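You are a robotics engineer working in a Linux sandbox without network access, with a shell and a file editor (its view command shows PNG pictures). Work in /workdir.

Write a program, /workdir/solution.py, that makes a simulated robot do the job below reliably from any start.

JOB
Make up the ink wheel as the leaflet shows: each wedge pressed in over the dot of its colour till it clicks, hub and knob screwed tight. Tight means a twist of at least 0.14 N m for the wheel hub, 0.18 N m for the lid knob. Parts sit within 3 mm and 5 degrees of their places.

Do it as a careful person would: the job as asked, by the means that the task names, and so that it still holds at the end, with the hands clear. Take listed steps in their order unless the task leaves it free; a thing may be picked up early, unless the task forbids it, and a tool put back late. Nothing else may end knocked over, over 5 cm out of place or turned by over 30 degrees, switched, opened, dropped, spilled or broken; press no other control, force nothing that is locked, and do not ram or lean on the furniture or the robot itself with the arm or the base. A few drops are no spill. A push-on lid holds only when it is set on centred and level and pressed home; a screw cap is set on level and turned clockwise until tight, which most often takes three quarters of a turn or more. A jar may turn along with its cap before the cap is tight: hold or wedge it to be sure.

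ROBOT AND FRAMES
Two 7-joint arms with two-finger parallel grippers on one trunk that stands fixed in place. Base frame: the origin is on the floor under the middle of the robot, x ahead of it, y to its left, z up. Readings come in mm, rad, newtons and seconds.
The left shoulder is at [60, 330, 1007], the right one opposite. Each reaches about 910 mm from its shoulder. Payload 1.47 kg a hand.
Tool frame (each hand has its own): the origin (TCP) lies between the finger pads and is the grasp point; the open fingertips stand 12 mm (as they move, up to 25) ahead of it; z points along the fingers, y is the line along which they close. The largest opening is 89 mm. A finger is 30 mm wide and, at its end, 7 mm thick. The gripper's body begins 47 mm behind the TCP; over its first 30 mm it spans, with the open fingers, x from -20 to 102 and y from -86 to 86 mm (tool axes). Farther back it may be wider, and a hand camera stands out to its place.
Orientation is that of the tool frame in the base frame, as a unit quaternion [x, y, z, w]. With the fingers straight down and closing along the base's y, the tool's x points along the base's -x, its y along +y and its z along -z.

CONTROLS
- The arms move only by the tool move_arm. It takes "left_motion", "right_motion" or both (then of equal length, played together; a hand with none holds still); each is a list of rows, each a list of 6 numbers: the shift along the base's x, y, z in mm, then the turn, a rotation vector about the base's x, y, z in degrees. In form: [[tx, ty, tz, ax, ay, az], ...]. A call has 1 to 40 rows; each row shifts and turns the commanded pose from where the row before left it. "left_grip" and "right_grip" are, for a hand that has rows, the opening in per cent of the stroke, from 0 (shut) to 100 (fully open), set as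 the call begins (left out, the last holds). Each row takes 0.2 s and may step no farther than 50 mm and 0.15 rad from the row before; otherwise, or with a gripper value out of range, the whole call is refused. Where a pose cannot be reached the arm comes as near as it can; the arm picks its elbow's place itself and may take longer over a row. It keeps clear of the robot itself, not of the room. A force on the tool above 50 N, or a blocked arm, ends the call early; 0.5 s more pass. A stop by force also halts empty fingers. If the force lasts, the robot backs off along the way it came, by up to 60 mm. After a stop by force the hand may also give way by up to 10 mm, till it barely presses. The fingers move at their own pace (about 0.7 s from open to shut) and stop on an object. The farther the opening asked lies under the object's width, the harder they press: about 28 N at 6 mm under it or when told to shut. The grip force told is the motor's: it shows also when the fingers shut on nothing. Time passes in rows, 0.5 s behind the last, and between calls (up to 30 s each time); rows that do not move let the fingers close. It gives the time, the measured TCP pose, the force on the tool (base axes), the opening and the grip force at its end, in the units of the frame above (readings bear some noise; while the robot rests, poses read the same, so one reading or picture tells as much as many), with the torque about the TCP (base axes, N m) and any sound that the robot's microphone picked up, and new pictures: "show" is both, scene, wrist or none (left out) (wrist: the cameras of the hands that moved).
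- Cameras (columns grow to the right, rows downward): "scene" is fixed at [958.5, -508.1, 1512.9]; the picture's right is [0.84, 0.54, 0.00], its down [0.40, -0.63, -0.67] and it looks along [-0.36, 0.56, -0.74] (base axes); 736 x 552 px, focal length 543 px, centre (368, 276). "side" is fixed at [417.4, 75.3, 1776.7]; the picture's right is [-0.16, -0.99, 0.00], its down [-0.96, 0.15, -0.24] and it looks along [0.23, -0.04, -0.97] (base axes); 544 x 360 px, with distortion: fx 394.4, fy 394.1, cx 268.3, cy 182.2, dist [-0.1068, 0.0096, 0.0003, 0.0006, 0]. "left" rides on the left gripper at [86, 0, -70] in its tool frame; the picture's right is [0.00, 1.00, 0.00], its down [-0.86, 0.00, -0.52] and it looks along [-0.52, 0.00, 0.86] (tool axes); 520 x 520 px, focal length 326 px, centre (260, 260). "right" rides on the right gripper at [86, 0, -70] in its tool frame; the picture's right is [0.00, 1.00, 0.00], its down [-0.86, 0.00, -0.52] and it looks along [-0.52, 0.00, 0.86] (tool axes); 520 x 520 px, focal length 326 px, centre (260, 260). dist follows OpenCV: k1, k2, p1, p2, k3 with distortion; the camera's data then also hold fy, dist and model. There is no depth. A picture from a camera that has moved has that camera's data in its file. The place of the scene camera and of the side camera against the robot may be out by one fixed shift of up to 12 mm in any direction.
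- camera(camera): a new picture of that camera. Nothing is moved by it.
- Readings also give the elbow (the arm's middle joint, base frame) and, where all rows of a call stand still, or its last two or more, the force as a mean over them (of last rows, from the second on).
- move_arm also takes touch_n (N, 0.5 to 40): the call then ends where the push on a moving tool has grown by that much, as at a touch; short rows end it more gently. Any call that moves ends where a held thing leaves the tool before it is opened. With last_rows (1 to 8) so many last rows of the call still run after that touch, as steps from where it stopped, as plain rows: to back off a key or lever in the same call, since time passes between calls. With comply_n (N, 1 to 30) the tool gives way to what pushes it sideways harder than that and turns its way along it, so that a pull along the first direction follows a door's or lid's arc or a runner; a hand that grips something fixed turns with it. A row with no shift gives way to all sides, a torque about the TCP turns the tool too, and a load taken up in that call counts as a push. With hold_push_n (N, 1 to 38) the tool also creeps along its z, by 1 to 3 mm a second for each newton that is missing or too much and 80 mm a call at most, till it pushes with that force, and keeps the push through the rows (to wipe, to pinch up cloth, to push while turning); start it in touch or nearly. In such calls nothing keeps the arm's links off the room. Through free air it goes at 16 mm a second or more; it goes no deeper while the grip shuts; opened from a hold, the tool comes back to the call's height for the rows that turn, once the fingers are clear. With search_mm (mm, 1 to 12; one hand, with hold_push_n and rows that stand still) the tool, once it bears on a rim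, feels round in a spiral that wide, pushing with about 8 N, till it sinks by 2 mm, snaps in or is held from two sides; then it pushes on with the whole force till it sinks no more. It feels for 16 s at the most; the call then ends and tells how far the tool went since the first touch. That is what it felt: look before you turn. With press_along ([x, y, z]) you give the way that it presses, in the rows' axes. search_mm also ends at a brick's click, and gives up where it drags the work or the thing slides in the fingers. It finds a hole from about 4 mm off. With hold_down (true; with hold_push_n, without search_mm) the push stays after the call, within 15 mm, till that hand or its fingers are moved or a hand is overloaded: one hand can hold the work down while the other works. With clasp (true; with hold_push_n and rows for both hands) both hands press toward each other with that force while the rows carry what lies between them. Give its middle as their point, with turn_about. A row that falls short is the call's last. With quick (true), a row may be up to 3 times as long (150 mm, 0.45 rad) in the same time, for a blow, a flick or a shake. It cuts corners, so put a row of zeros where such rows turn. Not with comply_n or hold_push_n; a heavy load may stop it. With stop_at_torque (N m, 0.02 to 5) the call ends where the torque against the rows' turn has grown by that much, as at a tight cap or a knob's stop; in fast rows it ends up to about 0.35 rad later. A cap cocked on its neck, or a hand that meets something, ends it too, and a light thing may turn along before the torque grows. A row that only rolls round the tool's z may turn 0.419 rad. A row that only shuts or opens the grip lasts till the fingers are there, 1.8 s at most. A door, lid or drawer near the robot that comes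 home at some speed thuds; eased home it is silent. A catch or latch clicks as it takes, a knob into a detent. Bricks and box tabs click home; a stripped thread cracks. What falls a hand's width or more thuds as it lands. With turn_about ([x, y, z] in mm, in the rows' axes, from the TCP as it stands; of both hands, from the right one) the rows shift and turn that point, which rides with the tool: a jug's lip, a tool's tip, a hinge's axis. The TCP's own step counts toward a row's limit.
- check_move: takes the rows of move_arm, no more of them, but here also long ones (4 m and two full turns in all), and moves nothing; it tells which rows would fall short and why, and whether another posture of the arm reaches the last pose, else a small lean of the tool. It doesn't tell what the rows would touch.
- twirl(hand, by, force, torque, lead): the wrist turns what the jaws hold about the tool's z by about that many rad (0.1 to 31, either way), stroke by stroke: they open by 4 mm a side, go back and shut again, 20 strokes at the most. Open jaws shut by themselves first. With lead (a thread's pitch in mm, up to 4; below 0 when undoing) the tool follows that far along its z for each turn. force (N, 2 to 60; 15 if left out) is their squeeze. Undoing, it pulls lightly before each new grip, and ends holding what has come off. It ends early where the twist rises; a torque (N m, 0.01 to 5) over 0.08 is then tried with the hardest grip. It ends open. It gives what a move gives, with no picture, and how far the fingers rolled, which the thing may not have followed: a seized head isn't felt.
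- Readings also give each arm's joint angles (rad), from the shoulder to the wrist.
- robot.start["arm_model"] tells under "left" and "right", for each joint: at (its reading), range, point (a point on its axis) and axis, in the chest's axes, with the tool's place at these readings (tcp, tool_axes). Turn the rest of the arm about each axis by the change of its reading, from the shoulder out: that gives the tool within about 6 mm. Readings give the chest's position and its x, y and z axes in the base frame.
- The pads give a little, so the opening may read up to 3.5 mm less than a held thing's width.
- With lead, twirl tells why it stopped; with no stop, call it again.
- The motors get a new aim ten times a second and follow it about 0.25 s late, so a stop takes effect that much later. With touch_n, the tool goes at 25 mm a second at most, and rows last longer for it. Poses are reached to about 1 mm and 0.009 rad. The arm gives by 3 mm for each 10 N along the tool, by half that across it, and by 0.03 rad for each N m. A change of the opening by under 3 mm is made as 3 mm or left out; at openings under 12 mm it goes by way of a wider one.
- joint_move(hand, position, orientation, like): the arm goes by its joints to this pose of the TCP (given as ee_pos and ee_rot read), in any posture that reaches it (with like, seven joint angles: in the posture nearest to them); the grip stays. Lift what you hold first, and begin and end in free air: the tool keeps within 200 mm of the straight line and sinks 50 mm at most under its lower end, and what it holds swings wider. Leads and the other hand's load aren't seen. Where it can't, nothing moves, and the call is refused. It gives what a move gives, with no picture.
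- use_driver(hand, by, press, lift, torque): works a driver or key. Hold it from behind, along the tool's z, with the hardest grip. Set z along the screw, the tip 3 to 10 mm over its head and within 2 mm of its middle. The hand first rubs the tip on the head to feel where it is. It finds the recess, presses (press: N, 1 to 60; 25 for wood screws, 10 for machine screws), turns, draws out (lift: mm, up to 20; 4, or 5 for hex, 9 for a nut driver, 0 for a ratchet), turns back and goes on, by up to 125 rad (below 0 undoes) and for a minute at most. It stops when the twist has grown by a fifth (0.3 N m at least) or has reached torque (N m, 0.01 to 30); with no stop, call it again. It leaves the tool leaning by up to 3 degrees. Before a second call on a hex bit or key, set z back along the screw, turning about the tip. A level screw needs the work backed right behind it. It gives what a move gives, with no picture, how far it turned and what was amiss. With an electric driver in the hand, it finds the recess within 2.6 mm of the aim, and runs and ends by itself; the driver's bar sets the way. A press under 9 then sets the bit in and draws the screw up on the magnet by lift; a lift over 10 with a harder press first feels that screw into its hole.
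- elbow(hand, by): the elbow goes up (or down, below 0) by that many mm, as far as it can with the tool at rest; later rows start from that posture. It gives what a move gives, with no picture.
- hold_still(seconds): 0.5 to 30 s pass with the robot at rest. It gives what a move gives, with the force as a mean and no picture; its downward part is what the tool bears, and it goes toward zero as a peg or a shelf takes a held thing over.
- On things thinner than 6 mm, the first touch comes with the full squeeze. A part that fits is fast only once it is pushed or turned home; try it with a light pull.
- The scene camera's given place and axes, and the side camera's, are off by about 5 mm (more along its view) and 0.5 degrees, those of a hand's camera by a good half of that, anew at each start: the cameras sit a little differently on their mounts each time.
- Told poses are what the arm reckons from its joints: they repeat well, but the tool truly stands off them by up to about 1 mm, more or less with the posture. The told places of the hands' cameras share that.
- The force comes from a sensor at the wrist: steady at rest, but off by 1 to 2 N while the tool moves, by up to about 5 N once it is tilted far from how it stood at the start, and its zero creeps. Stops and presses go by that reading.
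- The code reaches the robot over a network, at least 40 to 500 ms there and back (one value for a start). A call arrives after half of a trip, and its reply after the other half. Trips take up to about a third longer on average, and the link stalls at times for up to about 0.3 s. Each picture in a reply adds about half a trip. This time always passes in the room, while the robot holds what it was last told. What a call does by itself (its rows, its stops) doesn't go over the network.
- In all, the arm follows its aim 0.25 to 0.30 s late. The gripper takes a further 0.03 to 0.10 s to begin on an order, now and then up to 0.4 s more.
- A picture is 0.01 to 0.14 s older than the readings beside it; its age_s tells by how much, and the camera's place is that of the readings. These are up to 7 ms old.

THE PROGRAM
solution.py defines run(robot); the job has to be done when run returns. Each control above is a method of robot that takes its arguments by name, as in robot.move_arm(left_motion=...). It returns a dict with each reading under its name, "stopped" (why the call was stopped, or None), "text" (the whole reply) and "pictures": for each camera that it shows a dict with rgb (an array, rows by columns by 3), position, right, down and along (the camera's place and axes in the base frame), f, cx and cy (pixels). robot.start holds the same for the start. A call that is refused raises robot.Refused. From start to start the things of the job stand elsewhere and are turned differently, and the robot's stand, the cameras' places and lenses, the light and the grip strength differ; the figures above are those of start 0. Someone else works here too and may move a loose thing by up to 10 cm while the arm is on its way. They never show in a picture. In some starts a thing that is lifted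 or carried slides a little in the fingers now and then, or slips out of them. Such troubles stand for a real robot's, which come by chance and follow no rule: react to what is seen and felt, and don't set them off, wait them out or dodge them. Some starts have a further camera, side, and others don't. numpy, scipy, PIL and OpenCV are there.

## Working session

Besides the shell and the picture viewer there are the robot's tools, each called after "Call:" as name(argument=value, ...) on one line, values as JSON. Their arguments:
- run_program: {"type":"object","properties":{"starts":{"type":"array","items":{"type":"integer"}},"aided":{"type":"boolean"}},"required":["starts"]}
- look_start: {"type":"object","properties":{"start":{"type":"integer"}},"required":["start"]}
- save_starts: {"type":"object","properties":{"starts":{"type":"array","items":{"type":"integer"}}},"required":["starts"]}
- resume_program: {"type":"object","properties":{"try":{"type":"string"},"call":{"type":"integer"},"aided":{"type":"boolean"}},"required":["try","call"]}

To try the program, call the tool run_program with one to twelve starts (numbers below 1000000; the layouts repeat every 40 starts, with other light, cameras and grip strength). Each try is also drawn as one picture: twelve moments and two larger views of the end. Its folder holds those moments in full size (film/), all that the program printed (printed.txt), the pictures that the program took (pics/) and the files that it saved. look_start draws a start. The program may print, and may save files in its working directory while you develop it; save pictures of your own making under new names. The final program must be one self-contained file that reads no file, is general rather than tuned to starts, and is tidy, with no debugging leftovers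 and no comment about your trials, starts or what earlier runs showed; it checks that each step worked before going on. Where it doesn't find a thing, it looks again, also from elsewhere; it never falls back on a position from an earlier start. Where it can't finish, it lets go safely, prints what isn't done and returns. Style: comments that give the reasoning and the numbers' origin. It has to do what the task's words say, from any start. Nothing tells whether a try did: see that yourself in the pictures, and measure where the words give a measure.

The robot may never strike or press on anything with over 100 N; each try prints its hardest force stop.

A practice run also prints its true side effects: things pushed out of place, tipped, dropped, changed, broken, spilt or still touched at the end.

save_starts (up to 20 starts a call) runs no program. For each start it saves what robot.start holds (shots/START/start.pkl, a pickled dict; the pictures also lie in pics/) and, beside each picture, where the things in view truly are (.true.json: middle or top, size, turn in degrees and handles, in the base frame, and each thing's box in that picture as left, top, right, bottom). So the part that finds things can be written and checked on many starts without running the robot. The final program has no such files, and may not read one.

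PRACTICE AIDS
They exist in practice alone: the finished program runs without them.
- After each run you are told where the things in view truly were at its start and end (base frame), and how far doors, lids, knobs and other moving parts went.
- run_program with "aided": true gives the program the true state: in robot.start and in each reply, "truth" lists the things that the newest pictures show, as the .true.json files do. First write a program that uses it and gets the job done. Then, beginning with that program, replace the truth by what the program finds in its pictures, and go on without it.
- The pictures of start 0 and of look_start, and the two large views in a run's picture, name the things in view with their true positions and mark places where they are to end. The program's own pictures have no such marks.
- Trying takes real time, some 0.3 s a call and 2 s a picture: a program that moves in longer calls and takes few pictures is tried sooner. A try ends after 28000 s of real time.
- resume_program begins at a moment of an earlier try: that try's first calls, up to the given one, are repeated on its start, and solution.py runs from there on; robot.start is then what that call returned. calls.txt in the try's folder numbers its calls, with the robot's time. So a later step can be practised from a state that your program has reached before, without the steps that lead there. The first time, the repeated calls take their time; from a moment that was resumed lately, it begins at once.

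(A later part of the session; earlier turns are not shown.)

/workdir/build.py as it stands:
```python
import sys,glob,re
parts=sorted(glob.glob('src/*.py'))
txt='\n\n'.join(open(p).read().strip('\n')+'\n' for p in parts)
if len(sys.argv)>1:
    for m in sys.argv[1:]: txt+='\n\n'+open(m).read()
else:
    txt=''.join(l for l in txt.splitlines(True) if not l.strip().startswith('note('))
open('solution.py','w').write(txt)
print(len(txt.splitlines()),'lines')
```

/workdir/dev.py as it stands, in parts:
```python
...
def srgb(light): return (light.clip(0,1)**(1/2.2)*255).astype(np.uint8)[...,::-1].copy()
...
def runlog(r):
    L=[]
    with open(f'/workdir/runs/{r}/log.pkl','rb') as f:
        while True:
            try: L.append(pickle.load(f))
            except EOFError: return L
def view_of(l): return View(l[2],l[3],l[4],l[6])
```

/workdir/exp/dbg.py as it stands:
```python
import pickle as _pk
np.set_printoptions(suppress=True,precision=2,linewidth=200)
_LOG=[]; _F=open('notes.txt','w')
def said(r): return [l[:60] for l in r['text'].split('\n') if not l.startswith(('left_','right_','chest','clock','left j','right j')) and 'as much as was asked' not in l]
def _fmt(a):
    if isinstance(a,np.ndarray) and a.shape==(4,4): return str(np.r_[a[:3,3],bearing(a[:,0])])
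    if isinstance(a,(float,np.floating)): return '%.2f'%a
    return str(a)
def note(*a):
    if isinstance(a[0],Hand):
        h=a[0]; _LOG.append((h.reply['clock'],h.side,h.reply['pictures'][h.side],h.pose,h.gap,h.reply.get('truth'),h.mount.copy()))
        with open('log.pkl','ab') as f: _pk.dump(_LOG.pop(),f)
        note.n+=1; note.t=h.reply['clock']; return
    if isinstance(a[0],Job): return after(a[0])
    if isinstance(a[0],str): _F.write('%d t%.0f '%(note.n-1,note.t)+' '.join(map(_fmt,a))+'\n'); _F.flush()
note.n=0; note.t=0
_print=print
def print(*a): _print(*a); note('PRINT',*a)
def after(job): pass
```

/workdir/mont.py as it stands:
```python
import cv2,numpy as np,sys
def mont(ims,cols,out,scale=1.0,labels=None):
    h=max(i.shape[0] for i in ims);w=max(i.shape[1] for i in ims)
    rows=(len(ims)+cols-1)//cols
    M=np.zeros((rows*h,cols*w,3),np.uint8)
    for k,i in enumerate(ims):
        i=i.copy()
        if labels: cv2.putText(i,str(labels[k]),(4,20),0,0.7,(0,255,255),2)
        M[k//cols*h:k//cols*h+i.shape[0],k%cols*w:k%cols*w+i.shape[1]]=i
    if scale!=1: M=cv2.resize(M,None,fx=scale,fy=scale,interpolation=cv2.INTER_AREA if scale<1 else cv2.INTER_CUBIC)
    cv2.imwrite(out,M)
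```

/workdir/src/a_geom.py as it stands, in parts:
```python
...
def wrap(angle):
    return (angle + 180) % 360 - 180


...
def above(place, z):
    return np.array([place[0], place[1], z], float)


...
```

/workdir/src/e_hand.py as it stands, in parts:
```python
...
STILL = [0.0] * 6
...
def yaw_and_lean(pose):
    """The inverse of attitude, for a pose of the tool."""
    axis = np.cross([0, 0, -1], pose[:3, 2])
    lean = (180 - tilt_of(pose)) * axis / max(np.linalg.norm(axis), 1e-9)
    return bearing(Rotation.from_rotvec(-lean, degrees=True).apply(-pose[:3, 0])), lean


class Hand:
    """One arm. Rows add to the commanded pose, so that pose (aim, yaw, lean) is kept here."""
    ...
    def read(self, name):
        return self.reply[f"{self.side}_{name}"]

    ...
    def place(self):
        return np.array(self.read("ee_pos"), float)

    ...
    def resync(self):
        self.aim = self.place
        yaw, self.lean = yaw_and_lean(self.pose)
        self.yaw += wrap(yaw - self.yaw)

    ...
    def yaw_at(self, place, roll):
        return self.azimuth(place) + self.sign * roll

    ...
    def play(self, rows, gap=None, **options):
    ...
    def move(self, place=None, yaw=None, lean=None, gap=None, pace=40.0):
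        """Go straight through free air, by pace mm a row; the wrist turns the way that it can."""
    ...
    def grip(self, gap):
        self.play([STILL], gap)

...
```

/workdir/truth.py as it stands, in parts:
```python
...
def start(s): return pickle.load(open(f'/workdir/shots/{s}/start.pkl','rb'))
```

View /workdir/runs/015_start6/film.png

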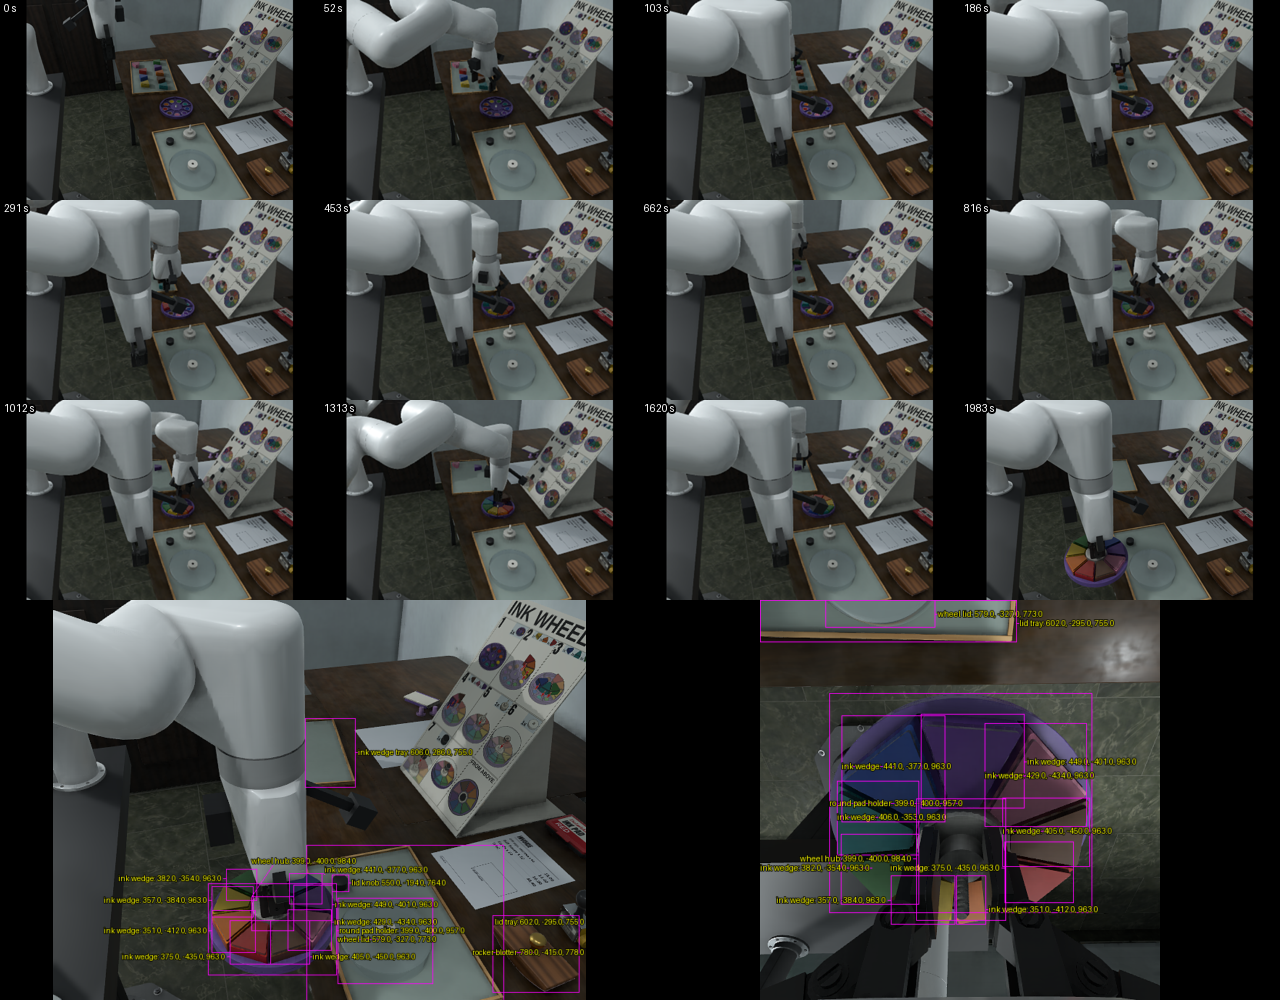

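```bash
cd /workdir && ls runs exp; for r in runs/00[3-9]* runs/01[1-4]*; do echo "== $r"; head -c 600 $r/printed.txt; done
```

```text
exp:
dbg.py
e1.py
e2.py

runs:
003_start0
004_start1
005_start1
006_start1
007_start1
008_start1
009_start1
010_start11
010_start13
010_start17
010_start24
010_start26
010_start27
010_start29
010_start3
010_start32
010_start8
011_start1
012_start1
013_start1
014_start12
014_start6
015_start6
== runs/003_start0
clock: 2.5
left_ee_pos: [408.2, 218.3, 1078.0]
left_ee_rot: [0.0, 1.0, -0.001, 0.001]
left_contact_force: [0.0, 0.1, 0.0]
left_torque: [-0.01, -0.01, 0.0]
left_finger_gap: 88.9
left_grip_force: 0.0
left_joint angles: [0.644, -0.401, -0.267, 2.101, -0.103, 1.426, -2.73]
left_elbow: [14.2, 382.0, 1297.0]
right_ee_pos: [680.1, 10.2, 1088.8]
right_ee_rot: [0.0, 0.971, -0.003, 0.24]
right_contact_force: [0.0, -0.2, -0.2]
right_torque: [0.03, -0.01, 0.02]
right_finger_gap: 88.9
right_grip_force: 0.2
right_joint angles: [1.105, 0.661, -0.874, 1.145, 0.312, 1.084, -2.763]
right_elbow: [188.7, -163.0, == runs/004_start1
 t1.3 left [450.1, 330.1, 1000.7] [0.001, 1.0, -0.001, 0.003] F [0.0, -0.3, 0.4] T [0.03, -0.01, 0.01] gap 88.9 0.0  
holder t4.0 right [601.0, -38.8, 850.8] [0.001, 1.0, 0.001, 0.0] F [-0.1, 0.0, 0.1] T [0.0, -0.02, 0.01] gap 88.9 0.0  
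holder t6.0 right [629.5, -37.8, 809.1] [0.001, 1.0, 0.0, 0.0] F [-0.2, -0.1, -0.1] T [0.01, -0.02, 0.0] gap 88.9 0.1  
holder t8.5 right [622.5, -50.5, 811.1] [0.498, 0.867, -0.003, -0.002] F [-0.2, -0.1, 0.1] T [0.01, -0.02, 0.0] gap 88.9 0.1  
holder t10.9 right [622.3, -24.7, 849.2] [0.866, 0.499, -0.001, 0.002] F [-0.2, -0.4, 0.1] T [0.05, -0.04, 0.01] ga== runs/005_start1
 t1.3 left [450.0, 329.9, 1000.1] [0.001, 1.0, -0.001, 0.002] F [-0.1, -0.1, -0.2] T [0.01, 0.0, 0.01] gap 88.9 0.1  
 t5.3 right [613.9, -38.4, 849.3] [0.866, 0.499, -0.001, -0.001] F [-0.5, -0.2, 0.3] T [0.02, -0.06, 0.0] gap 88.9 0.0  
zero -1.3,-0.6,-0.7,0.0 | -1.3,-0.6,-0.7,0.0 | -1.3,-0.5,-0.7,0.0
+x -0.2,-1.3,-0.7,0.0 | -0.2,-1.2,-0.7,0.0 | -0.2,-0.6,-0.7,0.0 | -0.2,-0.8,-0.5,0.0 | 0.8,-1.4,-0.5,0.0 | 0.8,-1.3,-0.5,0.0 | 1.4,-0.4,-0.5,0.0
-x 1.3,-0.5,-0.6,0.0 | 1.4,-0.4,-0.6,0.0 | 0.7,-1.4,-0.6,0.0 | 0.0,-0.6,-0.5,0.0 | 0.1,-0.7,-0.4,0.0 | 0.0,-0.7,-0.4,0.0 | 0.1,-0.7,-0.4,0.0
+y 0.1,-0== runs/006_start1
 t186.7 right [614.6, -37.5, 802.8] [0.34, 0.94, -0.001, 0.002] F [-0.7, 0.3, -0.2] T [-0.04, -0.1, 0.01] gap 32.4 0.0 
grip t187.8 right [615.6, -37.1, 802.6] [0.341, 0.94, -0.001, 0.002] F [0.0, -0.1, -0.1] T [0.01, -0.03, 0.01] gap 21.8 25.5 
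push t189.3 right [618.1, -35.4, 802.6] [0.341, 0.94, 0.003, 0.006] F [-5.4, -3.7, 19.3] T [-0.08, 0.15, 0.02] gap 21.8 26.0 
turn t191.0 right [618.7, -35.5, 801.2] [0.405, 0.914, 0.002, 0.003] F [-4.4, -3.9, 20.4] T [-0.09, 0.2, 0.16] gap 21.4 25.3 
turn t192.8 right [618.9, -35.4, 801.2] [0.466, 0.885, 0.003, 0.004] F [-1.3, -1.8, 18.9] T [-0.2, 0.4== runs/007_start1
open t213.2 right [621.2, -35.3, 800.5] [0.924, 0.382, 0.004, 0.001] F [-0.1, -0.2, -0.1] T [0.02, -0.02, 0.01] gap 39.8 0.0 
 t214.4 right [614.9, -38.1, 832.7] [0.926, 0.378, -0.006, -0.001] F [-0.8, -0.3, -0.4] T [0.02, -0.09, 0.01] gap 39.8 0.1 
 t217.7 right [613.3, -340.0, 851.3] [0.866, 0.499, 0.002, 0.001] F [-0.3, -0.2, -0.1] T [0.01, -0.05, 0.0] gap 44.5 0.0 
 t219.6 right [612.5, -344.0, 804.3] [0.867, 0.498, 0.0, -0.001] F [-0.1, -0.1, -0.1] T [0.01, -0.01, 0.01] gap 44.5 0.1 
grip t220.9 right [612.6, -344.0, 804.3] [0.866, 0.499, 0.0, 0.0] F [0.1, -0.1, -0.1] T [-0.01, -0.08, 0.0== runs/008_start1
 t1.3 left [450.0, 329.9, 1000.1] [0.001, 1.0, -0.001, 0.002] F [-0.1, -0.1, -0.2] T [0.01, 0.0, 0.01] gap 88.9 0.1 
 t5.3 right [613.9, -38.4, 849.3] [0.866, 0.499, -0.001, -0.001] F [-0.5, -0.2, 0.3] T [0.02, -0.06, 0.0] gap 88.9 0.0 
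+x
   [-0.3 -1.3  0.3] [0.696, 0.665, -0.284, 1.471, 0.204, 1.037, -0.682]
   [-0.3 -1.2  0.2] [0.696, 0.665, -0.284, 1.471, 0.204, 1.037, -0.682]
   [-0.3 -1.2  0.2] [0.696, 0.665, -0.284, 1.471, 0.204, 1.037, -0.682]
   [ 1.1 -0.9  0.4] [0.695, 0.668, -0.284, 1.463, 0.204, 1.04, -0.682]
   [ 1.1 -0.9  0.2] [0.695, 0.668, -0.284, 1.463, 0.206, 1.04, -0.682]
  == runs/009_start1
 t2.0 left [450.6, 329.9, 1000.3] [0.0, 1.0, 0.0, 0.001] F [-0.1, 0.0, -0.1] T [0.0, -0.01, 0.0] gap 88.9 0.1 
 t5.2 right [615.2, -37.7, 850.2] [0.708, 0.706, -0.001, -0.001] F [-0.2, 0.1, 0.6] T [-0.03, -0.04, 0.01] gap 88.9 0.1 
+x -0.3,0.4,0.1 | -0.3,0.4,0.1 | 0.5,0.1,-0.2 | 0.4,0.2,-0.2 | 0.9,0.7,0.2 | 0.8,0.2,0.3 | 0.8,0.2,0.2 | 0.8,0.2,0.2 | 0.8,0.2,0.2 | 2.3,0.5,0.2 | 2.2,0.5,0.0 | 2.2,0.5,0.1 | 2.2,0.5,0.0 | 2.2,0.5,0.0 | 3.0,-0.1,0.2 | 2.9,-0.1,0.1
+y 3.0,-0.1,0.2 | 3.0,-0.1,0.1 | 3.7,0.7,0.1 | 2.6,1.5,-0.1 | 2.6,1.4,0.0 | 2.6,1.4,0.0 | 2.6,1.4,0.0 | 3.2,2.4,0.3 | 3.2,2.3,0.2 | 3.2,2== runs/011_start1
Traceback (most recent call last):
  File "solution.py", line 492, in run
    v=look('cal'); p=spot(v,S,H[:3,3],20,[bearing(H[:,0])])[0]
  File "solution.py", line 484, in look
    v=L.look(); LOG.append((tag,'left',L.reply['pictures']['left'],L.pose,L.gap,L.reply.get('truth'),L.mount.copy())); pickle.dump(LOG,open('log.pkl','wb')); return v
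  File "solution.py", line 470, in look== runs/012_start1
mount [-2.24 -1.02  0.99 -0.04  0.16 -0.14]
[614.85 -37.03 750.    -6.38] 0.8
[614.85 -37.05 750.    -6.37] 0.82
[614.62 -37.11 750.    -6.39] 0.8
[614.72 -36.96 750.    -6.4 ] 0.78
2 wedge [ 5.3934e+02  1.3452e+02  7.5500e+02 -7.0000e-02] 0.49 tcp [539.7  135.5  791.4   90.16] held [-0.31  0.6   0.   -0.49] 0.42 37.8
  holder [614.75 -36.95 750.    -6.35] 0.79 z 749.99 held [-0.54 -0.37  0.    0.58] 0.44
  off (0, 0) touch [-0.47  0.47  2.6 ] [-0.3, 0.3, 0.5] ["stopped in row 19 (left hand): the force on the tool changed by as much as was asked; the commanded pose now lies on the row's line, == runs/013_start1
mount [-2.28 -0.88  0.95 -0.02  0.17 -0.07]
[614.76 -36.97 750.    -6.41] 0.8
[614.83 -37.04 750.    -6.44] 0.82
[614.78 -36.96 750.    -6.41] 0.8
[614.75 -37.04 750.    -6.45] 0.78
resync left [617.41657386 -79.96056291 825.        ] [617.4 -79.7 825.8] stopped in row 11 (left hand): the held thing left the tool; the commanded pose is now the measured one
off (0, 0) at [ 0.54 -0.17 10.1 ] touch [-0.15 -0.03 -1.6 ]
Traceback (most recent call last):
mount [ 0.55 -3.4  -1.94  0.24 -0.28 -0.01]
[632.21 -30.61 750.    15.68] 0.85
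[632.29 -30.32 750.    15.72] 0.86
[632.26 -30.55 750.    15.7 ] 0.83
[632.43 -30.55 750.    15.68] 0.84
off (0, 0) at [ 0.43 -0.21  9.8 ] touch [0.65 0.02 1.6 ]
   lies [-0.29  0.14  2.4  -0.07] 0.67 [756.0, 777.0] 0
off (0, 0.6) at [-0.38  1.66 10.1 ] touch [-0.21  2.02  2.3 ]
   lies [0.18 0.13 2.4  0.06] 0.63 [756.0, 777.0] 0
off (0, -1) at [-0.07 -1.29 10.8 ] touch [ 0.11 -1.15  3.7 ]
   lies [ 0.16 -0.11  2.4  -0.2 ] 0.64 [756.0, 777.0] 0
off (0, 1.5) at [ 0.45  1.67 11.  ] touch [0.58 1.94 7.9 ]
   lies [ 0.8== runs/014_start6
mount [1.8  2.93 0.49 0.02 0.02 0.01]
[637.75  -6.82 750.   175.37] 0.85
[637.71  -6.96 750.   175.36] 0.85
[637.71  -7.   750.   175.36] 0.82
[637.55  -6.93 750.   175.36] 0.84
off (0, 0) at [ 0.24 -0.2  11.  ] touch [ 0.45 -0.11  2.  ]
   lies [-0.01 -0.13  2.4   0.67] 0.69 [756.0, 777.0] 0
off (0, 0.6) at [-0.11  0.48 10.2 ] touch [-0.07  0.88  4.6 ]
   lies [ 0.2  -0.06  2.4   0.12] 0.7 [756.0, 777.0] 0
off (0, -1) at [ 0.11 -1.06 10.2 ] touch [-0.6 -1.2  2.6]
   lies [ 0.08 -0.29  2.4  -0.07] 0.68 [756.0, 777.0] 0
off (0, 1.5) at [-0.09  1.62 10.5 ] touch [-0.41  1.44  7.4 ]
   lies [-0.1
```

```bash
cd /workdir && cat > a1.py <<'E'
exec(open('dev.py').read())
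np.set_printoptions(suppress=True,precision=2,linewidth=200)
L=runlog('015_start6')
print(L[37][5][0])
for i in (36,37,38,39,50,51,52,53):
    l=L[i]; print(i,l[0],l[1],l[3][:3,3],l[4])
    for t in l[5]:
        if t['name'] in('round pad holder',) or (t['name']=='ink wedge' and t['centre'][1]<100) or t['centre'][2]>775 and 'wedge' in t['name']:
            print('   ',{k:v for k,v in t.items() if k not in('box','picture','boxes')})
E
python3 a1.py
```

```text
{'name': 'round pad holder', 'centre': [644.0, -7.0, 759.0], 'size': [140.0, 141.0, 19.0], 'yaw': -142.0, 'tilt': 0, 'foot_top_z': [750.0, 769.0]}
36 421.8 left [627.6 154.  790.1] 38.0
    {'name': 'round pad holder', 'centre': [644.0, -7.0, 759.0], 'size': [140.0, 141.0, 19.0], 'yaw': -142.0, 'tilt': 0, 'foot_top_z': [750.0, 769.0]}
    {'name': 'ink wedge', 'centre': [671.0, -40.0, 765.0], 'size': [42.0, 38.0, 20.0], 'yaw': -142.0, 'tilt': 0, 'foot_top_z': [755.0, 776.0]}
    {'name': 'ink wedge', 'centre': [641.0, -56.0, 765.0], 'size': [46.0, 47.0, 20.0], 'yaw': -142.0, 'tilt': 0, 'foot_top_z': [755.0, 776.0]}
    {'name': 'ink wedge', 'centre': [617.0, -42.0, 765.0], 'size': [42.0, 41.0, 20.0], 'yaw': -142.0, 'tilt': 0, 'foot_top_z': [755.0, 776.0]}
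    {'name': 'ink wedge', 'centre': [634.0, 40.0, 765.0], 'size': [39.0, 45.0, 20.0], 'yaw': -142.0, 'tilt': 0, 'foot_top_z': [755.0, 776.0]}
37 429.8 left [603.7  18.3 818.3] 38.0
    {'name': 'round pad holder', 'centre': [644.0, -7.0, 759.0], 'size': [140.0, 141.0, 19.0], 'yaw': -142.0, 'tilt': 0, 'foot_top_z': [750.0, 769.0]}
    {'name': 'ink wedge', 'centre': [671.0, -40.0, 765.0], 'size': [42.0, 38.0, 20.0], 'yaw': -142.0, 'tilt': 0, 'foot_top_z': [755.0, 776.0]}
    {'name': 'ink wedge', 'centre': [641.0, -56.0, 765.0], 'size': [46.0, 47.0, 20.0], 'yaw': -142.0, 'tilt': 0, 'foot_top_z': [755.0, 776.0]}
    {'name': 'ink wedge', 'centre': [617.0, -42.0, 765.0], 'size': [42.0, 41.0, 20.0], 'yaw': -142.0, 'tilt': 0, 'foot_top_z': [755.0, 776.0]}
    {'name': 'ink wedge', 'centre': [598.0, 18.0, 794.0], 'size': [39.0, 45.0, 20.0], 'yaw': -141.0, 'tilt': 0, 'foot_top_z': [783.0, 804.0]}
    {'name': 'ink wedge', 'centre': [634.0, 40.0, 765.0], 'size': [39.0, 45.0, 20.0], 'yaw': -142.0, 'tilt': 0, 'foot_top_z': [755.0, 776.0]}
38 454.2 left [585.1 -22.1 844.3] 88.7
    {'name': 'round pad holder', 'centre': [646.0, -8.0, 759.0], 'size': [140.0, 141.0, 19.0], 'yaw': -142.0, 'tilt': 0, 'foot_top_z': [750.0, 769.0]}
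    {'name': 'ink wedge', 'centre': [673.0, -42.0, 765.0], 'size': [42.0, 38.0, 20.0], 'yaw': -142.0, 'tilt': 0, 'foot_top_z': [755.0, 776.0]}
    {'name': 'ink wedge', 'centre': [644.0, -58.0, 765.0], 'size': [46.0, 47.0, 20.0], 'yaw': -142.0, 'tilt': 0, 'foot_top_z': [755.0, 776.0]}
    {'name': 'ink wedge', 'centre': [619.0, -44.0, 765.0], 'size': [42.0, 41.0, 20.0], 'yaw': -142.0, 'tilt': 0, 'foot_top_z': [755.0, 776.0]}
    {'name': 'ink wedge', 'centre': [604.0, 13.0, 769.0], 'size': [39.0, 45.0, 20.0], 'yaw': -141.0, 'tilt': 8, 'foot_top_z': [755.0, 782.0]}
    {'name': 'ink wedge', 'centre': [637.0, 38.0, 765.0], 'size': [39.0, 45.0, 20.0], 'yaw': -142.0, 'tilt': 0, 'foot_top_z': [755.0, 776.0]}
39 461.7 left [630.4  53.5 844.5] 88.7
    {'name': 'round pad holder', 'centre': [646.0, -8.0, 759.0], 'size': [140.0, 141.0, 19.0], 'yaw': -142.0, 'tilt': 0, 'foot_top_z': [750.0, 769.0]}
    {'name': 'ink wedge', 'centre': [673.0, -42.0, 765.0], 'size': [42.0, 38.0, 20.0], 'yaw': -142.0, 'tilt': 0, 'foot_top_z': [755.0, 776.0]}
    {'name': 'ink wedge', 'centre': [644.0, -58.0, 765.0], 'size': [46.0, 47.0, 20.0], 'yaw': -142.0, 'tilt': 0, 'foot_top_z': [755.0, 776.0]}
    {'name': 'ink wedge', 'centre': [619.0, -44.0, 765.0], 'size': [42.0, 41.0, 20.0], 'yaw': -142.0, 'tilt': 0, 'foot_top_z': [755.0, 776.0]}
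    {'name': 'ink wedge', 'centre': [604.0, 13.0, 769.0], 'size': [39.0, 45.0, 20.0], 'yaw': -141.0, 'tilt': 8, 'foot_top_z': [755.0, 782.0]}
    {'name': 'ink wedge', 'centre': [637.0, 38.0, 765.0], 'size': [39.0, 45.0, 20.0], 'yaw': -142.0, 'tilt': 0, 'foot_top_z': [755.0, 776.0]}
50 584.9 left [664.1 399.3 790.2] 38.0
    {'name': 'round pad holder', 'centre': [644.0, -5.0, 759.0], 'size': [140.0, 141.0, 19.0], 'yaw': -140.0, 'tilt': 0, 'foot_top_z': [750.0, 769.0]}
    {'name': 'ink wedge', 'centre': [671.0, -38.0, 765.0], 'size': [42.0, 38.0, 20.0], 'yaw': -140.0, 'tilt': 0, 'foot_top_z': [755.0, 776.0]}
    {'name': 'ink wedge', 'centre': [643.0, -55.0, 765.0], 'size': [46.0, 47.0, 20.0], 'yaw': -140.0, 'tilt': 0, 'foot_top_z': [755.0, 776.0]}
    {'name': 'ink wedge', 'centre': [617.0, -41.0, 765.0], 'size': [42.0, 41.0, 20.0], 'yaw': -140.0, 'tilt': 0, 'foot_top_z': [755.0, 776.0]}
    {'name': 'ink wedge', 'centre': [600.0, 14.0, 765.0], 'size': [39.0, 45.0, 20.0], 'yaw': -140.0, 'tilt': 0, 'foot_top_z': [755.0, 776.0]}
    {'name': 'ink wedge', 'centre': [632.0, 41.0, 765.0], 'size': [39.0, 45.0, 20.0], 'yaw': -140.0, 'tilt': 0, 'foot_top_z': [755.0, 776.0]}
51 592.8 left [599.6 -10.9 818.6] 38.0
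    {'name': 'round pad holder', 'centre': [644.0, -5.0, 759.0], 'size': [140.0, 141.0, 19.0], 'yaw': -140.0, 'tilt': 0, 'foot_top_z': [750.0, 769.0]}
    {'name': 'ink wedge', 'centre': [671.0, -38.0, 765.0], 'size': [42.0, 38.0, 20.0], 'yaw': -140.0, 'tilt': 0, 'foot_top_z': [755.0, 776.0]}
    {'name': 'ink wedge', 'centre': [643.0, -55.0, 765.0], 'size': [46.0, 47.0, 20.0], 'yaw': -140.0, 'tilt': 0, 'foot_top_z': [755.0, 776.0]}
    {'name': 'ink wedge', 'centre': [617.0, -41.0, 765.0], 'size': [42.0, 41.0, 20.0], 'yaw': -140.0, 'tilt': 0, 'foot_top_z': [755.0, 776.0]}
    {'name': 'ink wedge', 'centre': [593.0, -7.0, 794.0], 'size': [47.0, 43.0, 20.0], 'yaw': -139.0, 'tilt': 0, 'foot_top_z': [784.0, 804.0]}
    {'name': 'ink wedge', 'centre': [600.0, 14.0, 765.0], 'size': [39.0, 45.0, 20.0], 'yaw': -140.0, 'tilt': 0, 'foot_top_z': [755.0, 776.0]}
    {'name': 'ink wedge', 'centre': [632.0, 41.0, 765.0], 'size': [39.0, 45.0, 20.0], 'yaw': -140.0, 'tilt': 0, 'foot_top_z': [755.0, 776.0]}
52 622.5 left [624.7  25.8 845.7] 88.7
    {'name': 'round pad holder', 'centre': [647.0, -5.0, 759.0], 'size': [140.0, 141.0, 19.0], 'yaw': -140.0, 'tilt': 0, 'foot_top_z': [750.0, 769.0]}
    {'name': 'ink wedge', 'centre': [674.0, -38.0, 765.0], 'size': [42.0, 38.0, 20.0], 'yaw': -140.0, 'tilt': 0, 'foot_top_z': [755.0, 776.0]}
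    {'name': 'ink wedge', 'centre': [645.0, -55.0, 765.0], 'size': [46.0, 47.0, 20.0], 'yaw': -140.0, 'tilt': 0, 'foot_top_z': [755.0, 776.0]}
    {'name': 'ink wedge', 'centre': [620.0, -41.0, 765.0], 'size': [42.0, 41.0, 20.0], 'yaw': -140.0, 'tilt': 0, 'foot_top_z': [755.0, 776.0]}
    {'name': 'ink wedge', 'centre': [598.0, -10.0, 769.0], 'size': [47.0, 43.0, 20.0], 'yaw': -139.0, 'tilt': 10, 'foot_top_z': [754.0, 785.0]}
    {'name': 'ink wedge', 'centre': [603.0, 14.0, 765.0], 'size': [39.0, 45.0, 20.0], 'yaw': -140.0, 'tilt': 0, 'foot_top_z': [755.0, 776.0]}
    {'name': 'ink wedge', 'centre': [636.0, 41.0, 765.0], 'size': [39.0, 45.0, 20.0], 'yaw': -140.0, 'tilt': 0, 'foot_top_z': [755.0, 776.0]}
53 629.8 left [578.8 -52.  845.4] 88.7
    {'name': 'round pad holder', 'centre': [647.0, -5.0, 759.0], 'size': [140.0, 141.0, 19.0], 'yaw': -140.0, 'tilt': 0, 'foot_top_z': [750.0, 769.0]}
    {'name': 'ink wedge', 'centre': [674.0, -38.0, 765.0], 'size': [42.0, 38.0, 20.0], 'yaw': -140.0, 'tilt': 0, 'foot_top_z': [755.0, 776.0]}
    {'name': 'ink wedge', 'centre': [645.0, -55.0, 765.0], 'size': [46.0, 47.0, 20.0], 'yaw': -140.0, 'tilt': 0, 'foot_top_z': [755.0, 776.0]}
    {'name': 'ink wedge', 'centre': [620.0, -41.0, 765.0], 'size': [42.0, 41.0, 20.0], 'yaw': -140.0, 'tilt': 0, 'foot_top_z': [755.0, 776.0]}
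    {'name': 'ink wedge', 'centre': [598.0, -10.0, 769.0], 'size': [47.0, 43.0, 20.0], 'yaw': -139.0, 'tilt': 10, 'foot_top_z': [754.0, 785.0]}
    {'name': 'ink wedge', 'centre': [603.0, 14.0, 765.0], 'size': [39.0, 45.0, 20.0], 'yaw': -140.0, 'tilt': 0, 'foot_top_z': [755.0, 776.0]}
    {'name': 'ink wedge', 'centre': [636.0, 41.0, 765.0], 'size': [39.0, 45.0, 20.0], 'yaw': -140.0, 'tilt': 0, 'foot_top_z': [755.0, 776.0]}
```

```bash
cd /workdir && awk '$2>745 && $2<775' runs/015_start6/calls.txt; python3 - <<'E'
import pickle,glob
s=pickle.load(open('shots/6/start.pkl','rb'))
for side in ('left','right'):
    m=s['arm_model'][side]
    for k,v in m.items(): print(side,k,v)
E
cat exp/e2.py | head -40
```

```text
339 748.5 s move_arm
340 749.9 s move_arm
341 751.1 s move_arm
342 752.4 s move_arm
343 754.2 s move_arm
344 759.3 s move_arm
345 760.9 s move_arm
346 762.0 s move_arm
347 764.2 s move_arm
348 765.8 s move_arm
349 767.4 s move_arm
350 768.9 s move_arm
351 770.5 s move_arm
352 771.6 s move_arm
353 773.1 s move_arm
354 774.7 s move_arm
left at [1.4748, -0.61785, -0.8484, 2.093, -0.45134, 1.49575, -2.37661]
left range [[-3.05433, 3.05433], [-2.02458, 2.05949], [-3.05433, 3.05433], [-0.05236, 3.15905], [-3.05433, 3.05433], [-1.65806, 3.10669], [-3.05433, 3.05433]]
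left point [[60.0, 330.0, 0.0], [60.0, 330.0, 0.0], [43.7, 498.9, 238.8], [85.6, 474.6, 258.9], [359.3, 258.9, 302.9], [359.3, 258.9, 302.9], [414.2, 206.3, 206.0]]
left axis [[0.0, 0.0, -1.0], [0.9954, 0.0958, 0.0], [0.0555, -0.5766, -0.8151], [0.5996, 0.6721, -0.4346], [-0.7197, 0.6903, 0.0746], [0.6923, 0.7217, 0.0004], [-0.0006, -0.0001, 1.0]]
left slides [False, False, False, False, False, False, False]
left tcp [414.3, 206.3, 56.2]
left tool_axes [[-1.0, -0.0004, -0.0006], [-0.0004, 1.0, 0.0001], [0.0006, 0.0001, -1.0]]
right at [0.64438, -0.21031, 0.02601, 1.95477, 0.00559, 1.39853, -2.47069]
right range [[-3.05433, 3.05433], [-2.02458, 2.05949], [-3.05433, 3.05433], [-0.05236, 3.15905], [-3.05433, 3.05433], [-1.65806, 3.10669], [-3.05433, 3.05433]]
right point [[60.0, -330.0, 0.0], [60.0, -330.0, 0.0], [11.1, -366.7, 286.5], [51.3, -334.8, 297.5], [326.2, -117.0, 314.6], [326.2, -117.0, 314.6], [385.7, -69.9, 217.5]]
right axis [[0.0, 0.0, 1.0], [-0.6006, 0.7995, 0.0], [-0.1669, -0.1253, 0.978], [-0.6208, 0.7839, -0.0054], [0.7727, 0.6107, -0.173], [-0.6201, 0.7846, 0.0001], [-0.0013, -0.0008, -1.0]]
right slides [False, False, False, False, False, False, False]
right tcp [385.5, -70.1, 67.7]
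right tool_axes [[-1.0, 0.0021, 0.0013], [0.0021, 1.0, -0.0008], [-0.0013, -0.0008, -1.0]]
import pickle
np.set_printoptions(suppress=True)
ANG=[90,50,10,-30,-70,-110,-150,170,130]
def wedge_truth(t,k):
    a=ANG[k]; P=carry(frame(yaw=a),np.c_[trapezium(),np.zeros(4)]); mid=(P.max(0)+P.min(0))/2
    c=np.array(t['centre'],float)-carry(frame(yaw=t['yaw']),mid); c[2]=t['foot_top_z'][0]
    return frame(c,t['yaw']+a)
def xyw(p): return np.round(np.r_[p[:3,3],bearing(p[:,0])],2)
def extra(r): return [l for l in r['text'].split('\n') if not l.startswith(('left_','right_','chest','clock','left j','right j'))]
def run(robot):
    L,R=Hand(robot,'left'),Hand(robot,'right'); LOG=[]
    def look(tag):
        v=L.look(); LOG.append((tag,'left',L.reply['pictures']['left'],L.pose,L.gap,L.reply.get('truth'),L.mount.copy())); pickle.dump(LOG,open('log.pkl','wb')); return v
    T=robot.camera(camera='scene')['truth']
    W=[wedge_truth(t,k) for k,t in enumerate(t for t in T if t['name']=='ink wedge')]
    t=[t for t in T if t['name']=='round pad holder'][0]; H=frame(above(t['centre'],750),t['yaw']+90)
    R.move([420,-420,1000],180,[0,0,0])
    S=holder_shape(); vs=[];ps=[]
    for roll,side in((60,0),(180,45),(180,-45),(300,0)):
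        yaw=L.yaw_at(H[:3,3],roll); L.move(above(H[:3,3],870)+30*heading(yaw)+side*heading(yaw+90),yaw,(0,0,0))
        v=look('cal'); p=spot(v,S,H[:3,3],20,[bearing(H[:,0])])[0]
        p,q=fit(v,S,p,{0:2.5,1:2.5,2:8}); p,q=fit(v,S,p,{0:1,1:1,2:2,5:2}); vs.append(v); ps.append(p)
    L.mount=mount_error(vs,S,ps); print('mount',L.mount.round(2))
    for v in vs:
        v.remount(L.mount); H,q=fit(v,S,H,{0:2,1:2,5:2}); print(xyw(H),round(q,2))
    k=2; S=holder_shape(); P=H@pocket(k); w=W[k]
    side=max((90,-90),key=lambda s:min(180-abs(L.roll(p[:3,3],bearing(p[:,0])+s)-180) for p in (W[k],P)))
    for n,off in enumerate(((0,0),(0,.6),(0,-1),(0,1.5),(0,-2),(.6,0),(1,0),(1.6,0),(-.6,0),(-1,0),(-1.6,0),(0,3))):
        yaw=bearing(w[:,0])+side
        L.move(above(L.aim,840)); L.move(above(w[:3,3],840)+55*heading(yaw),yaw,gap=50)
        v=look('wedge'); w,q=fit(v,WEDGE,w,{0:2,1:2,5:4})
        if n:
            H,qh=fit(v,S,H,{0:3,1:3,5:3},WEDGE.at(w)); P=H@pocket(k)
            t=[t for t in L.reply['truth'] if t['name']=='ink wedge' and apart(t['centre'],P[:3,3])<20][0]
            print('   lies',xyw(np.linalg.inv(P)@w),round(q,2),t['foot_top_z'],t['tilt'])
        yaw=bearing(w[:,0])+side
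        L.move(above(w[:3,3],815),yaw); L.home_in(above(w[:3,3],w[2,3]+35.7),yaw)
        grip=L.pose; L.move(gap=30); L.reply=robot.hold_still(seconds=.5)
        L.move(above(L.aim,825),pace=10); L.move(above(P[:3,3],825),bearing(P[:,0])+side)
        v=look('hover'); g=L.pose@np.linalg.inv(grip)@w
```

```bash
cd /workdir && cat > exp/e3.py <<'E'
def run(robot):
    L=Hand(robot,'left')
    print(robot.start['text'])
    r=robot.check_move(left_motion=[[6.8,-38.6,0,0,0,0]]); print(r['text'])
    r=robot.check_move(left_motion=[[0,-10,0,0,0,0]]*4); print(r['text'])
    r=robot.move_arm(left_motion=[[0,-10,0,0,0,0]]*2); print(r['text'])
    r=robot.elbow(hand='left',by=100); print(r['text'])
    r=robot.check_move(left_motion=[[0,-10,0,0,0,0]]*4); print(r['text'])
E
python3 build.py exp/dbg.py exp/e3.py
```

```text
1180 lines
```

Call:
resume_program(try="015_start6", call=345, aided=true)

```text
start 6: the program ran to its end; ended at 765 s after 5 calls; force stops 0; side effects: ink brown is still touched; picture: runs/016_start6/film.png
truly, at the start (base frame, mm): round pad holder middle [638.0, -8.0, 759.0], turned 85.0 degrees; ink wedge middle [568.0, 319.0, 765.0], turned -103.0 degrees; ink wedge middle [653.0, 273.0, 765.0], turned -58.0 degrees; ink wedge middle [551.0, 196.0, 765.0], turned -13.0 degrees; ink wedge middle [670.0, 393.0, 765.0], turned 17.0 degrees; ink wedge middle [634.0, 157.0, 765.0], turned 62.0 degrees; ink wedge middle [555.0, 262.0, 765.0], turned -73.0 degrees; ink wedge middle [649.0, 335.0, 765.0], turned -43.0 degrees; ink wedge middle [553.0, 398.0, 765.0], turned -80.0 degrees; ink wedge middle [631.0, 213.0, 765.0], turned 47.0 degrees; wheel lid middle [579.0, -327.0, 773.0], turned 164.0 degrees; wheel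 hub middle [629.0, -180.0, 781.0], turned -93.0 degrees; lid knob middle [550.0, -194.0, 764.0], turned -82.0 degrees; ink wedge tray middle [606.0, 286.0, 755.0], turned -98.0 degrees; lid tray middle [602.0, -295.0, 755.0], turned -91.0 degrees
truly, at the end (base frame, mm): round pad holder middle [644.0, -7.0, 759.0], turned -140.0 degrees; ink wedge middle [672.0, -40.0, 765.0], turned -140.0 degrees; ink wedge middle [643.0, -57.0, 765.0], turned -140.0 degrees; ink wedge middle [618.0, -44.0, 765.0], turned -140.0 degrees; ink wedge middle [595.0, -13.0, 765.0], turned -140.0 degrees; ink wedge middle [601.0, 12.0, 765.0], turned -140.0 degrees; ink wedge middle [633.0, 39.0, 765.0], turned -140.0 degrees; ink wedge middle [649.0, 335.0, 765.0], turned -43.0 degrees; ink wedge middle [553.0, 398.0, 765.0], turned -80.0 degrees; ink wedge middle [683.0, 29.0, 794.0], turned -109.0 degrees; wheel lid middle [579.0, -327.0, 773.0], turned 164.0 degrees; wheel hub middle [629.0, -180.0, 781.0], turned -93.0 degrees; lid knob middle [550.0, -194.0, 764.0], turned -82.0 degrees; ink wheel leaflet middle [944.0, 6.0, 943.0], turned -89.0 degrees; ink wedge tray middle [606.0, 286.0, 755.0], turned -98.0 degrees; invoice middle [855.0, -225.0, 750.0], its own corners [[746.0, -157.0, 750.0], [754.0, -304.0, 750.0], [964.0, -293.0, 750.0], [956.0, -146.0, 750.0]], 100% lying open
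grip_force: 0.1
right_joint angles: [0.072, -0.45, -0.232, 2.365, -0.108, 1.222, -0.103]
right_elbow: [-19.9, -347.9, 1293.1]
left joints allow a turn about the tool's z of: [2.618, -3.316]
chest position: [-0.2, -0.0, 1007.1]
chest axes: [[1.0, 0.0, 0.0], [0.0, 1.0, 0.0], [0.0, 0.0, 1.0]]
left hand would fall short: row 1 (row 1: joint 1 at its end (1 is at the shoulder); short by 38.0 mm and 0.0 rad; another posture of the arm reaches the last pose)
left hand would fall short: row 1, 2, 3, 4 (row 1: joint 1 at its end (1 is at the shoulder); short by 9.0 mm and 0.0 rad; another posture of the arm reaches the last pose)
clock: 762.8
left_ee_pos: [677.4, 24.8, 817.7]
left_ee_rot: [0.823, -0.569, 0.0, 0.0]
left_contact_force: [-0.3, 0.3, 0.2]
left_torque: [-0.05, -0.03, -0.01]
left_finger_gap: 38.0
left_grip_force: 25.4
left_joint angles: [3.063, -1.48, -1.546, 0.967, -1.51, 1.642, -0.319]
left_elbow: [355.1, 301.0, 1035.0]
left hand out of reach, approached as far as the arm can: row 1 (row 1: joint 1 at its end (1 is at the shoulder); short by 9.0 mm and 0.0 rad)
right_ee_pos: [399.7, -398.9, 999.6]
right_ee_rot: [1.0, 0.0, -0.002, 0.0]
right_contact_force: [-0.8, -0.1, 0.3]
right_torque: [-0.01, -0.13, 0.01]
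right_finger_gap: 88.7
right_grip_force: 0.1
right_joint angles: [0.072, -0.45, -0.232, 2.365, -0.108, 1.222, -0.103]
right_elbow: [-19.9, -347.9, 1293.1]
left joints allow a turn about the tool's z of: [2.618, -3.316]
chest position: [-0.2, -0.0, 1007.1]
chest axes: [[1.0, 0.0, 0.0], [0.0, 1.0, 0.0], [0.0, 0.0, 1.0]]
clock: 764.2
left_ee_pos: [677.3, 25.0, 818.1]
left_ee_rot: [0.823, -0.569, 0.0, 0.0]
left_contact_force: [-0.5, 0.2, 0.6]
left_torque: [-0.03, -0.07, -0.01]
left_finger_gap: 38.0
left_grip_force: 25.2
left_joint angles: [3.061, -1.428, -1.644, 0.972, -1.412, 1.59, -0.323]
left_elbow: [354.0, 301.1, 1045.0]
left hand out of reach, approached as far as the arm can: row 1
right_ee_pos: [399.7, -398.9, 999.6]
right_ee_rot: [1.0, 0.001, -0.002, 0.0]
right_contact_force: [-0.7, -0.1, 0.3]
right_torque: [0.0, -0.12, 0.0]
right_finger_gap: 88.7
right_grip_force: 0.1
right_joint angles: [0.072, -0.45, -0.232, 2.365, -0.108, 1.222, -0.101]
right_elbow: [-19.9, -347.9, 1293.1]
chest position: [-0.2, -0.0, 1007.1]
chest axes: [[1.0, 0.0, 0.0], [0.0, 1.0, 0.0], [0.0, 0.0, 1.0]]
left hand would fall short: row 1, 2, 3, 4 (row 1: joint 1 at its end (1 is at the shoulder); short by 9.0 mm and 0.0 rad; another posture of the arm reaches the last pose)
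```

```bash
cd /workdir
cat > exp/e4.py <<'E'
def run(robot):
    R=Hand(robot,'right')
    def st(tag,truth=False):
        if truth: R.play([STILL],show='wrist')
        s=''
        if truth:
            for t in R.reply['truth']:
                if t['name'] in('round pad holder','wheel hub'): s+=' %s %s %s %s'%(t['name'][-6:],t['centre'],t['yaw'],t['foot_top_z'])
        print(tag,R.place,'yaw %.1f'%yaw_and_lean(R.pose)[0],R.read('contact_force'),R.read('torque')[2],R.gap,said(R.reply),s)
    st('start',True); z0=R.place[2]; xy=R.place.copy()
    for k in range(8):
        stopped=R.play([STILL]*4+[[0,0,0,0,0,-12]]*25,hold_push_n=6,stop_at_torque=0.09)
        _print([l for l in R.reply['text'].split('\n') if not l.startswith(('left_','right_','chest','clock'))]) if k<1 or stopped else 0
        R.yaw-=150; R.yaw+=wrap(yaw_and_lean(R.pose)[0]-R.yaw)
        st('turn')
        R.play([STILL]*3); st(' still')
        R.play([[0,0,1.5,0,0,0],STILL]); st(' up1.5')
        R.grip(31); st(' open')
        R.play([STILL]*3); st(' still',True)
        R.resync(); R.move(above(xy,z0-0.8*(k+1) if k<5 else z0-4),R.yaw_at(xy,30),(0,0,0)); st(' back')
        R.grip(0); st(' grip')
        if stopped: break
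E
python3 build.py exp/dbg.py exp/e4.py
```

```text
1194 lines
```

Call:
resume_program(try="015_start6", call=800, aided=true)

```text
start 6: the program ran to its end; ended at 1947 s after 71 calls; force stops 0; side effects: ink hub is still touched; picture: runs/017_start6/film.png
truly, at the start (base frame, mm): round pad holder middle [638.0, -8.0, 759.0], turned 85.0 degrees; ink wedge middle [568.0, 319.0, 765.0], turned -103.0 degrees; ink wedge middle [653.0, 273.0, 765.0], turned -58.0 degrees; ink wedge middle [551.0, 196.0, 765.0], turned -13.0 degrees; ink wedge middle [670.0, 393.0, 765.0], turned 17.0 degrees; ink wedge middle [634.0, 157.0, 765.0], turned 62.0 degrees; ink wedge middle [555.0, 262.0, 765.0], turned -73.0 degrees; ink wedge middle [649.0, 335.0, 765.0], turned -43.0 degrees; ink wedge middle [553.0, 398.0, 765.0], turned -80.0 degrees; ink wedge middle [631.0, 213.0, 765.0], turned 47.0 degrees; wheel lid middle [579.0, -327.0, 773.0], turned 164.0 degrees; wheel hub middle [629.0, -180.0, 781.0], turned -93.0 degrees; lid knob middle [550.0, -194.0, 764.0], turned -82.0 degrees; ink wedge tray middle [606.0, 286.0, 755.0], turned -98.0 degrees; lid tray middle [602.0, -295.0, 755.0], turned -91.0 degrees
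truly, at the end (base frame, mm): round pad holder middle [671.0, -25.0, 759.0], turned -27.0 degrees; ink wedge middle [690.0, 14.0, 765.0], turned -27.0 degrees; ink wedge middle [717.0, -6.0, 765.0], turned -26.0 degrees; ink wedge middle [714.0, -35.0, 765.0], turned -27.0 degrees; ink wedge middle [695.0, -68.0, 765.0], turned -27.0 degrees; ink wedge middle [670.0, -73.0, 765.0], turned -26.0 degrees; ink wedge middle [633.0, -54.0, 765.0], turned -27.0 degrees; ink wedge middle [653.0, 334.0, 765.0], turned -43.0 degrees; ink wedge middle [559.0, 331.0, 765.0], turned -78.0 degrees; ink wedge middle [656.0, 152.0, 765.0], turned -15.0 degrees; wheel lid middle [579.0, -327.0, 773.0], turned 164.0 degrees; wheel hub middle [651.0, -6.0, 788.0], turned -138.0 degrees; lid knob middle [550.0, -194.0, 764.0], turned -82.0 degrees; ink wheel leaflet middle [944.0, 6.0, 943.0], turned -89.0 degrees; lid tray middle [602.0, -295.0, 755.0], turned -91.0 degrees; ink wedge tray middle [610.0, 284.0, 755.0], turned -98.0 degrees
  -7.  813.4] yaw 58.7 [-0.2, -0.9, 6.6] 0.02 5.5 [] 
 still [651.9  -6.9 813.4] yaw 58.4 [-0.4, -1.2, 6.2] 0.0 5.5 [] 
 up1.5 [651.5  -6.9 813.6] yaw 58.3 [1.1, -0.8, 4.3] 0.0 5.5 [] 
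 open [651.3  -6.9 813.5] yaw 58.3 [-0.2, -0.2, -0.2] -0.01 30.7 [] 
 still [651.3  -6.9 813.6] yaw 58.3 [-0.1, -0.3, -0.3] -0.01 30.7 []  holder [670.0, -26.0, 759.0] -26.0 [750.0, 769.0] el hub [651.0, -5.0, 787.0] -161.0 [761.0, 814.0]
 back [650.2  -7.4 813.6] yaw -1.1 [-0.1, -0.2, 0.0] 0.0 30.7 [] 
 grip [650.3  -7.4 813.6] yaw -1.1 [-0.1, -0.1, 0.1] 0.0 5.5 [] 
turn [651.4  -5.7 813.2] yaw 58.8 [-0.7, -0.5, 5.9] -0.01 5.5 [] 
 still [651.3  -5.7 813.2] yaw 58.8 [-0.4, -0.6, 5.9] 0.0 5.5 [] 
 up1.5 [651.   -5.7 813.2] yaw 58.7 [0.2, -0.1, 2.9] 0.0 5.5 [] 
 open [651.1  -5.7 813.1] yaw 58.7 [-0.1, -0.2, 0.0] -0.01 30.7 [] 
 still [651.1  -5.7 813.2] yaw 58.7 [0.0, -0.2, -0.1] 0.0 30.7 []  holder [670.0, -25.0, 759.0] -26.0 [750.0, 769.0] el hub [652.0, -4.0, 787.0] -66.0 [761.0, 814.0]
 back [650.2  -7.1 813.6] yaw -1.4 [-0.3, 0.0, -0.1] -0.01 30.7 [] 
 grip [650.2  -7.1 813.6] yaw -1.4 [-0.2, 0.1, -0.1] -0.01 5.5 [] 
turn [651.8  -6.8 813.2] yaw 58.8 [-0.2, -1.1, 6.3] 0.02 5.5 [] 
 still [651.8  -6.7 813.2] yaw 58.7 [0.3, -0.8, 6.0] 0.0 5.5 [] 
 up1.5 [651.6  -6.6 813.2] yaw 58.7 [-0.3, -0.4, 4.8] 0.0 5.5 [] 
 open [651.5  -6.6 813.1] yaw 58.7 [-0.1, -0.3, -0.1] 0.0 30.7 [] 
 still [651.5  -6.6 813.2] yaw 58.7 [0.0, -0.2, -0.1] 0.0 30.7 []  holder [671.0, -25.0, 759.0] -27.0 [750.0, 769.0] el hub [652.0, -4.0, 787.0] 47.0 [761.0, 814.0]
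 back [650.5  -6.7 813.2] yaw -1.1 [-0.2, -0.1, -0.2] 0.0 30.7 [] 
 grip [650.6  -6.6 813.7] yaw -1.1 [0.1, -0.1, 1.2] -0.01 5.5 [] 
["right joints allow a turn about the tool's z of: [2.094, -4.538]", 'stopped in row 23 (right hand): the torque grew by the amount asked; the commanded pose is now the measured one']
turn [651.   -6.4 813.2] yaw 141.6 [-0.3, 0.1, 1.6] 0.0 5.5 ['stopped in row 23 (right hand): the torque grew by the amoun'] 
 still [651.5  -6.7 813.4] yaw 141.6 [-0.2, 0.0, 0.3] -0.01 5.5 [] 
 up1.5 [651.4  -6.6 814.3] yaw 141.6 [0.0, 0.0, -0.4] -0.01 5.5 [] 
 open [651.5  -6.6 814.4] yaw 141.6 [0.0, -0.1, -0.1] -0.01 30.7 [] 
 still [651.4  -6.6 814.4] yaw 141.6 [-0.2, 0.0, -0.1] -0.01 30.7 []  holder [671.0, -25.0, 759.0] -27.0 [750.0, 769.0] el hub [651.0, -5.0, 787.0] -138.0 [761.0, 814.0]
 back [648.2  -6.8 817.9] yaw -1.3 [0.0, 0.1, 0.0] -0.01 30.7 [] 
 grip [648.2  -6.9 817.8] yaw -1.3 [0.0, -0.1, -0.1] -0.01 5.5 []
```

```bash
cd /workdir
cat > a2.py <<'E'
exec(open('dev.py').read())
L=runlog('015_start6')
ims=[srgb(view_of(L[i]).light*1.6) for i in (36,37,50,51,140,141)]
cv2.imwrite('v/inhand.png',np.vstack([np.hstack(ims[0::2]),np.hstack(ims[1::2])]))
E
python3 a2.py
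```

```text
(no output)
```

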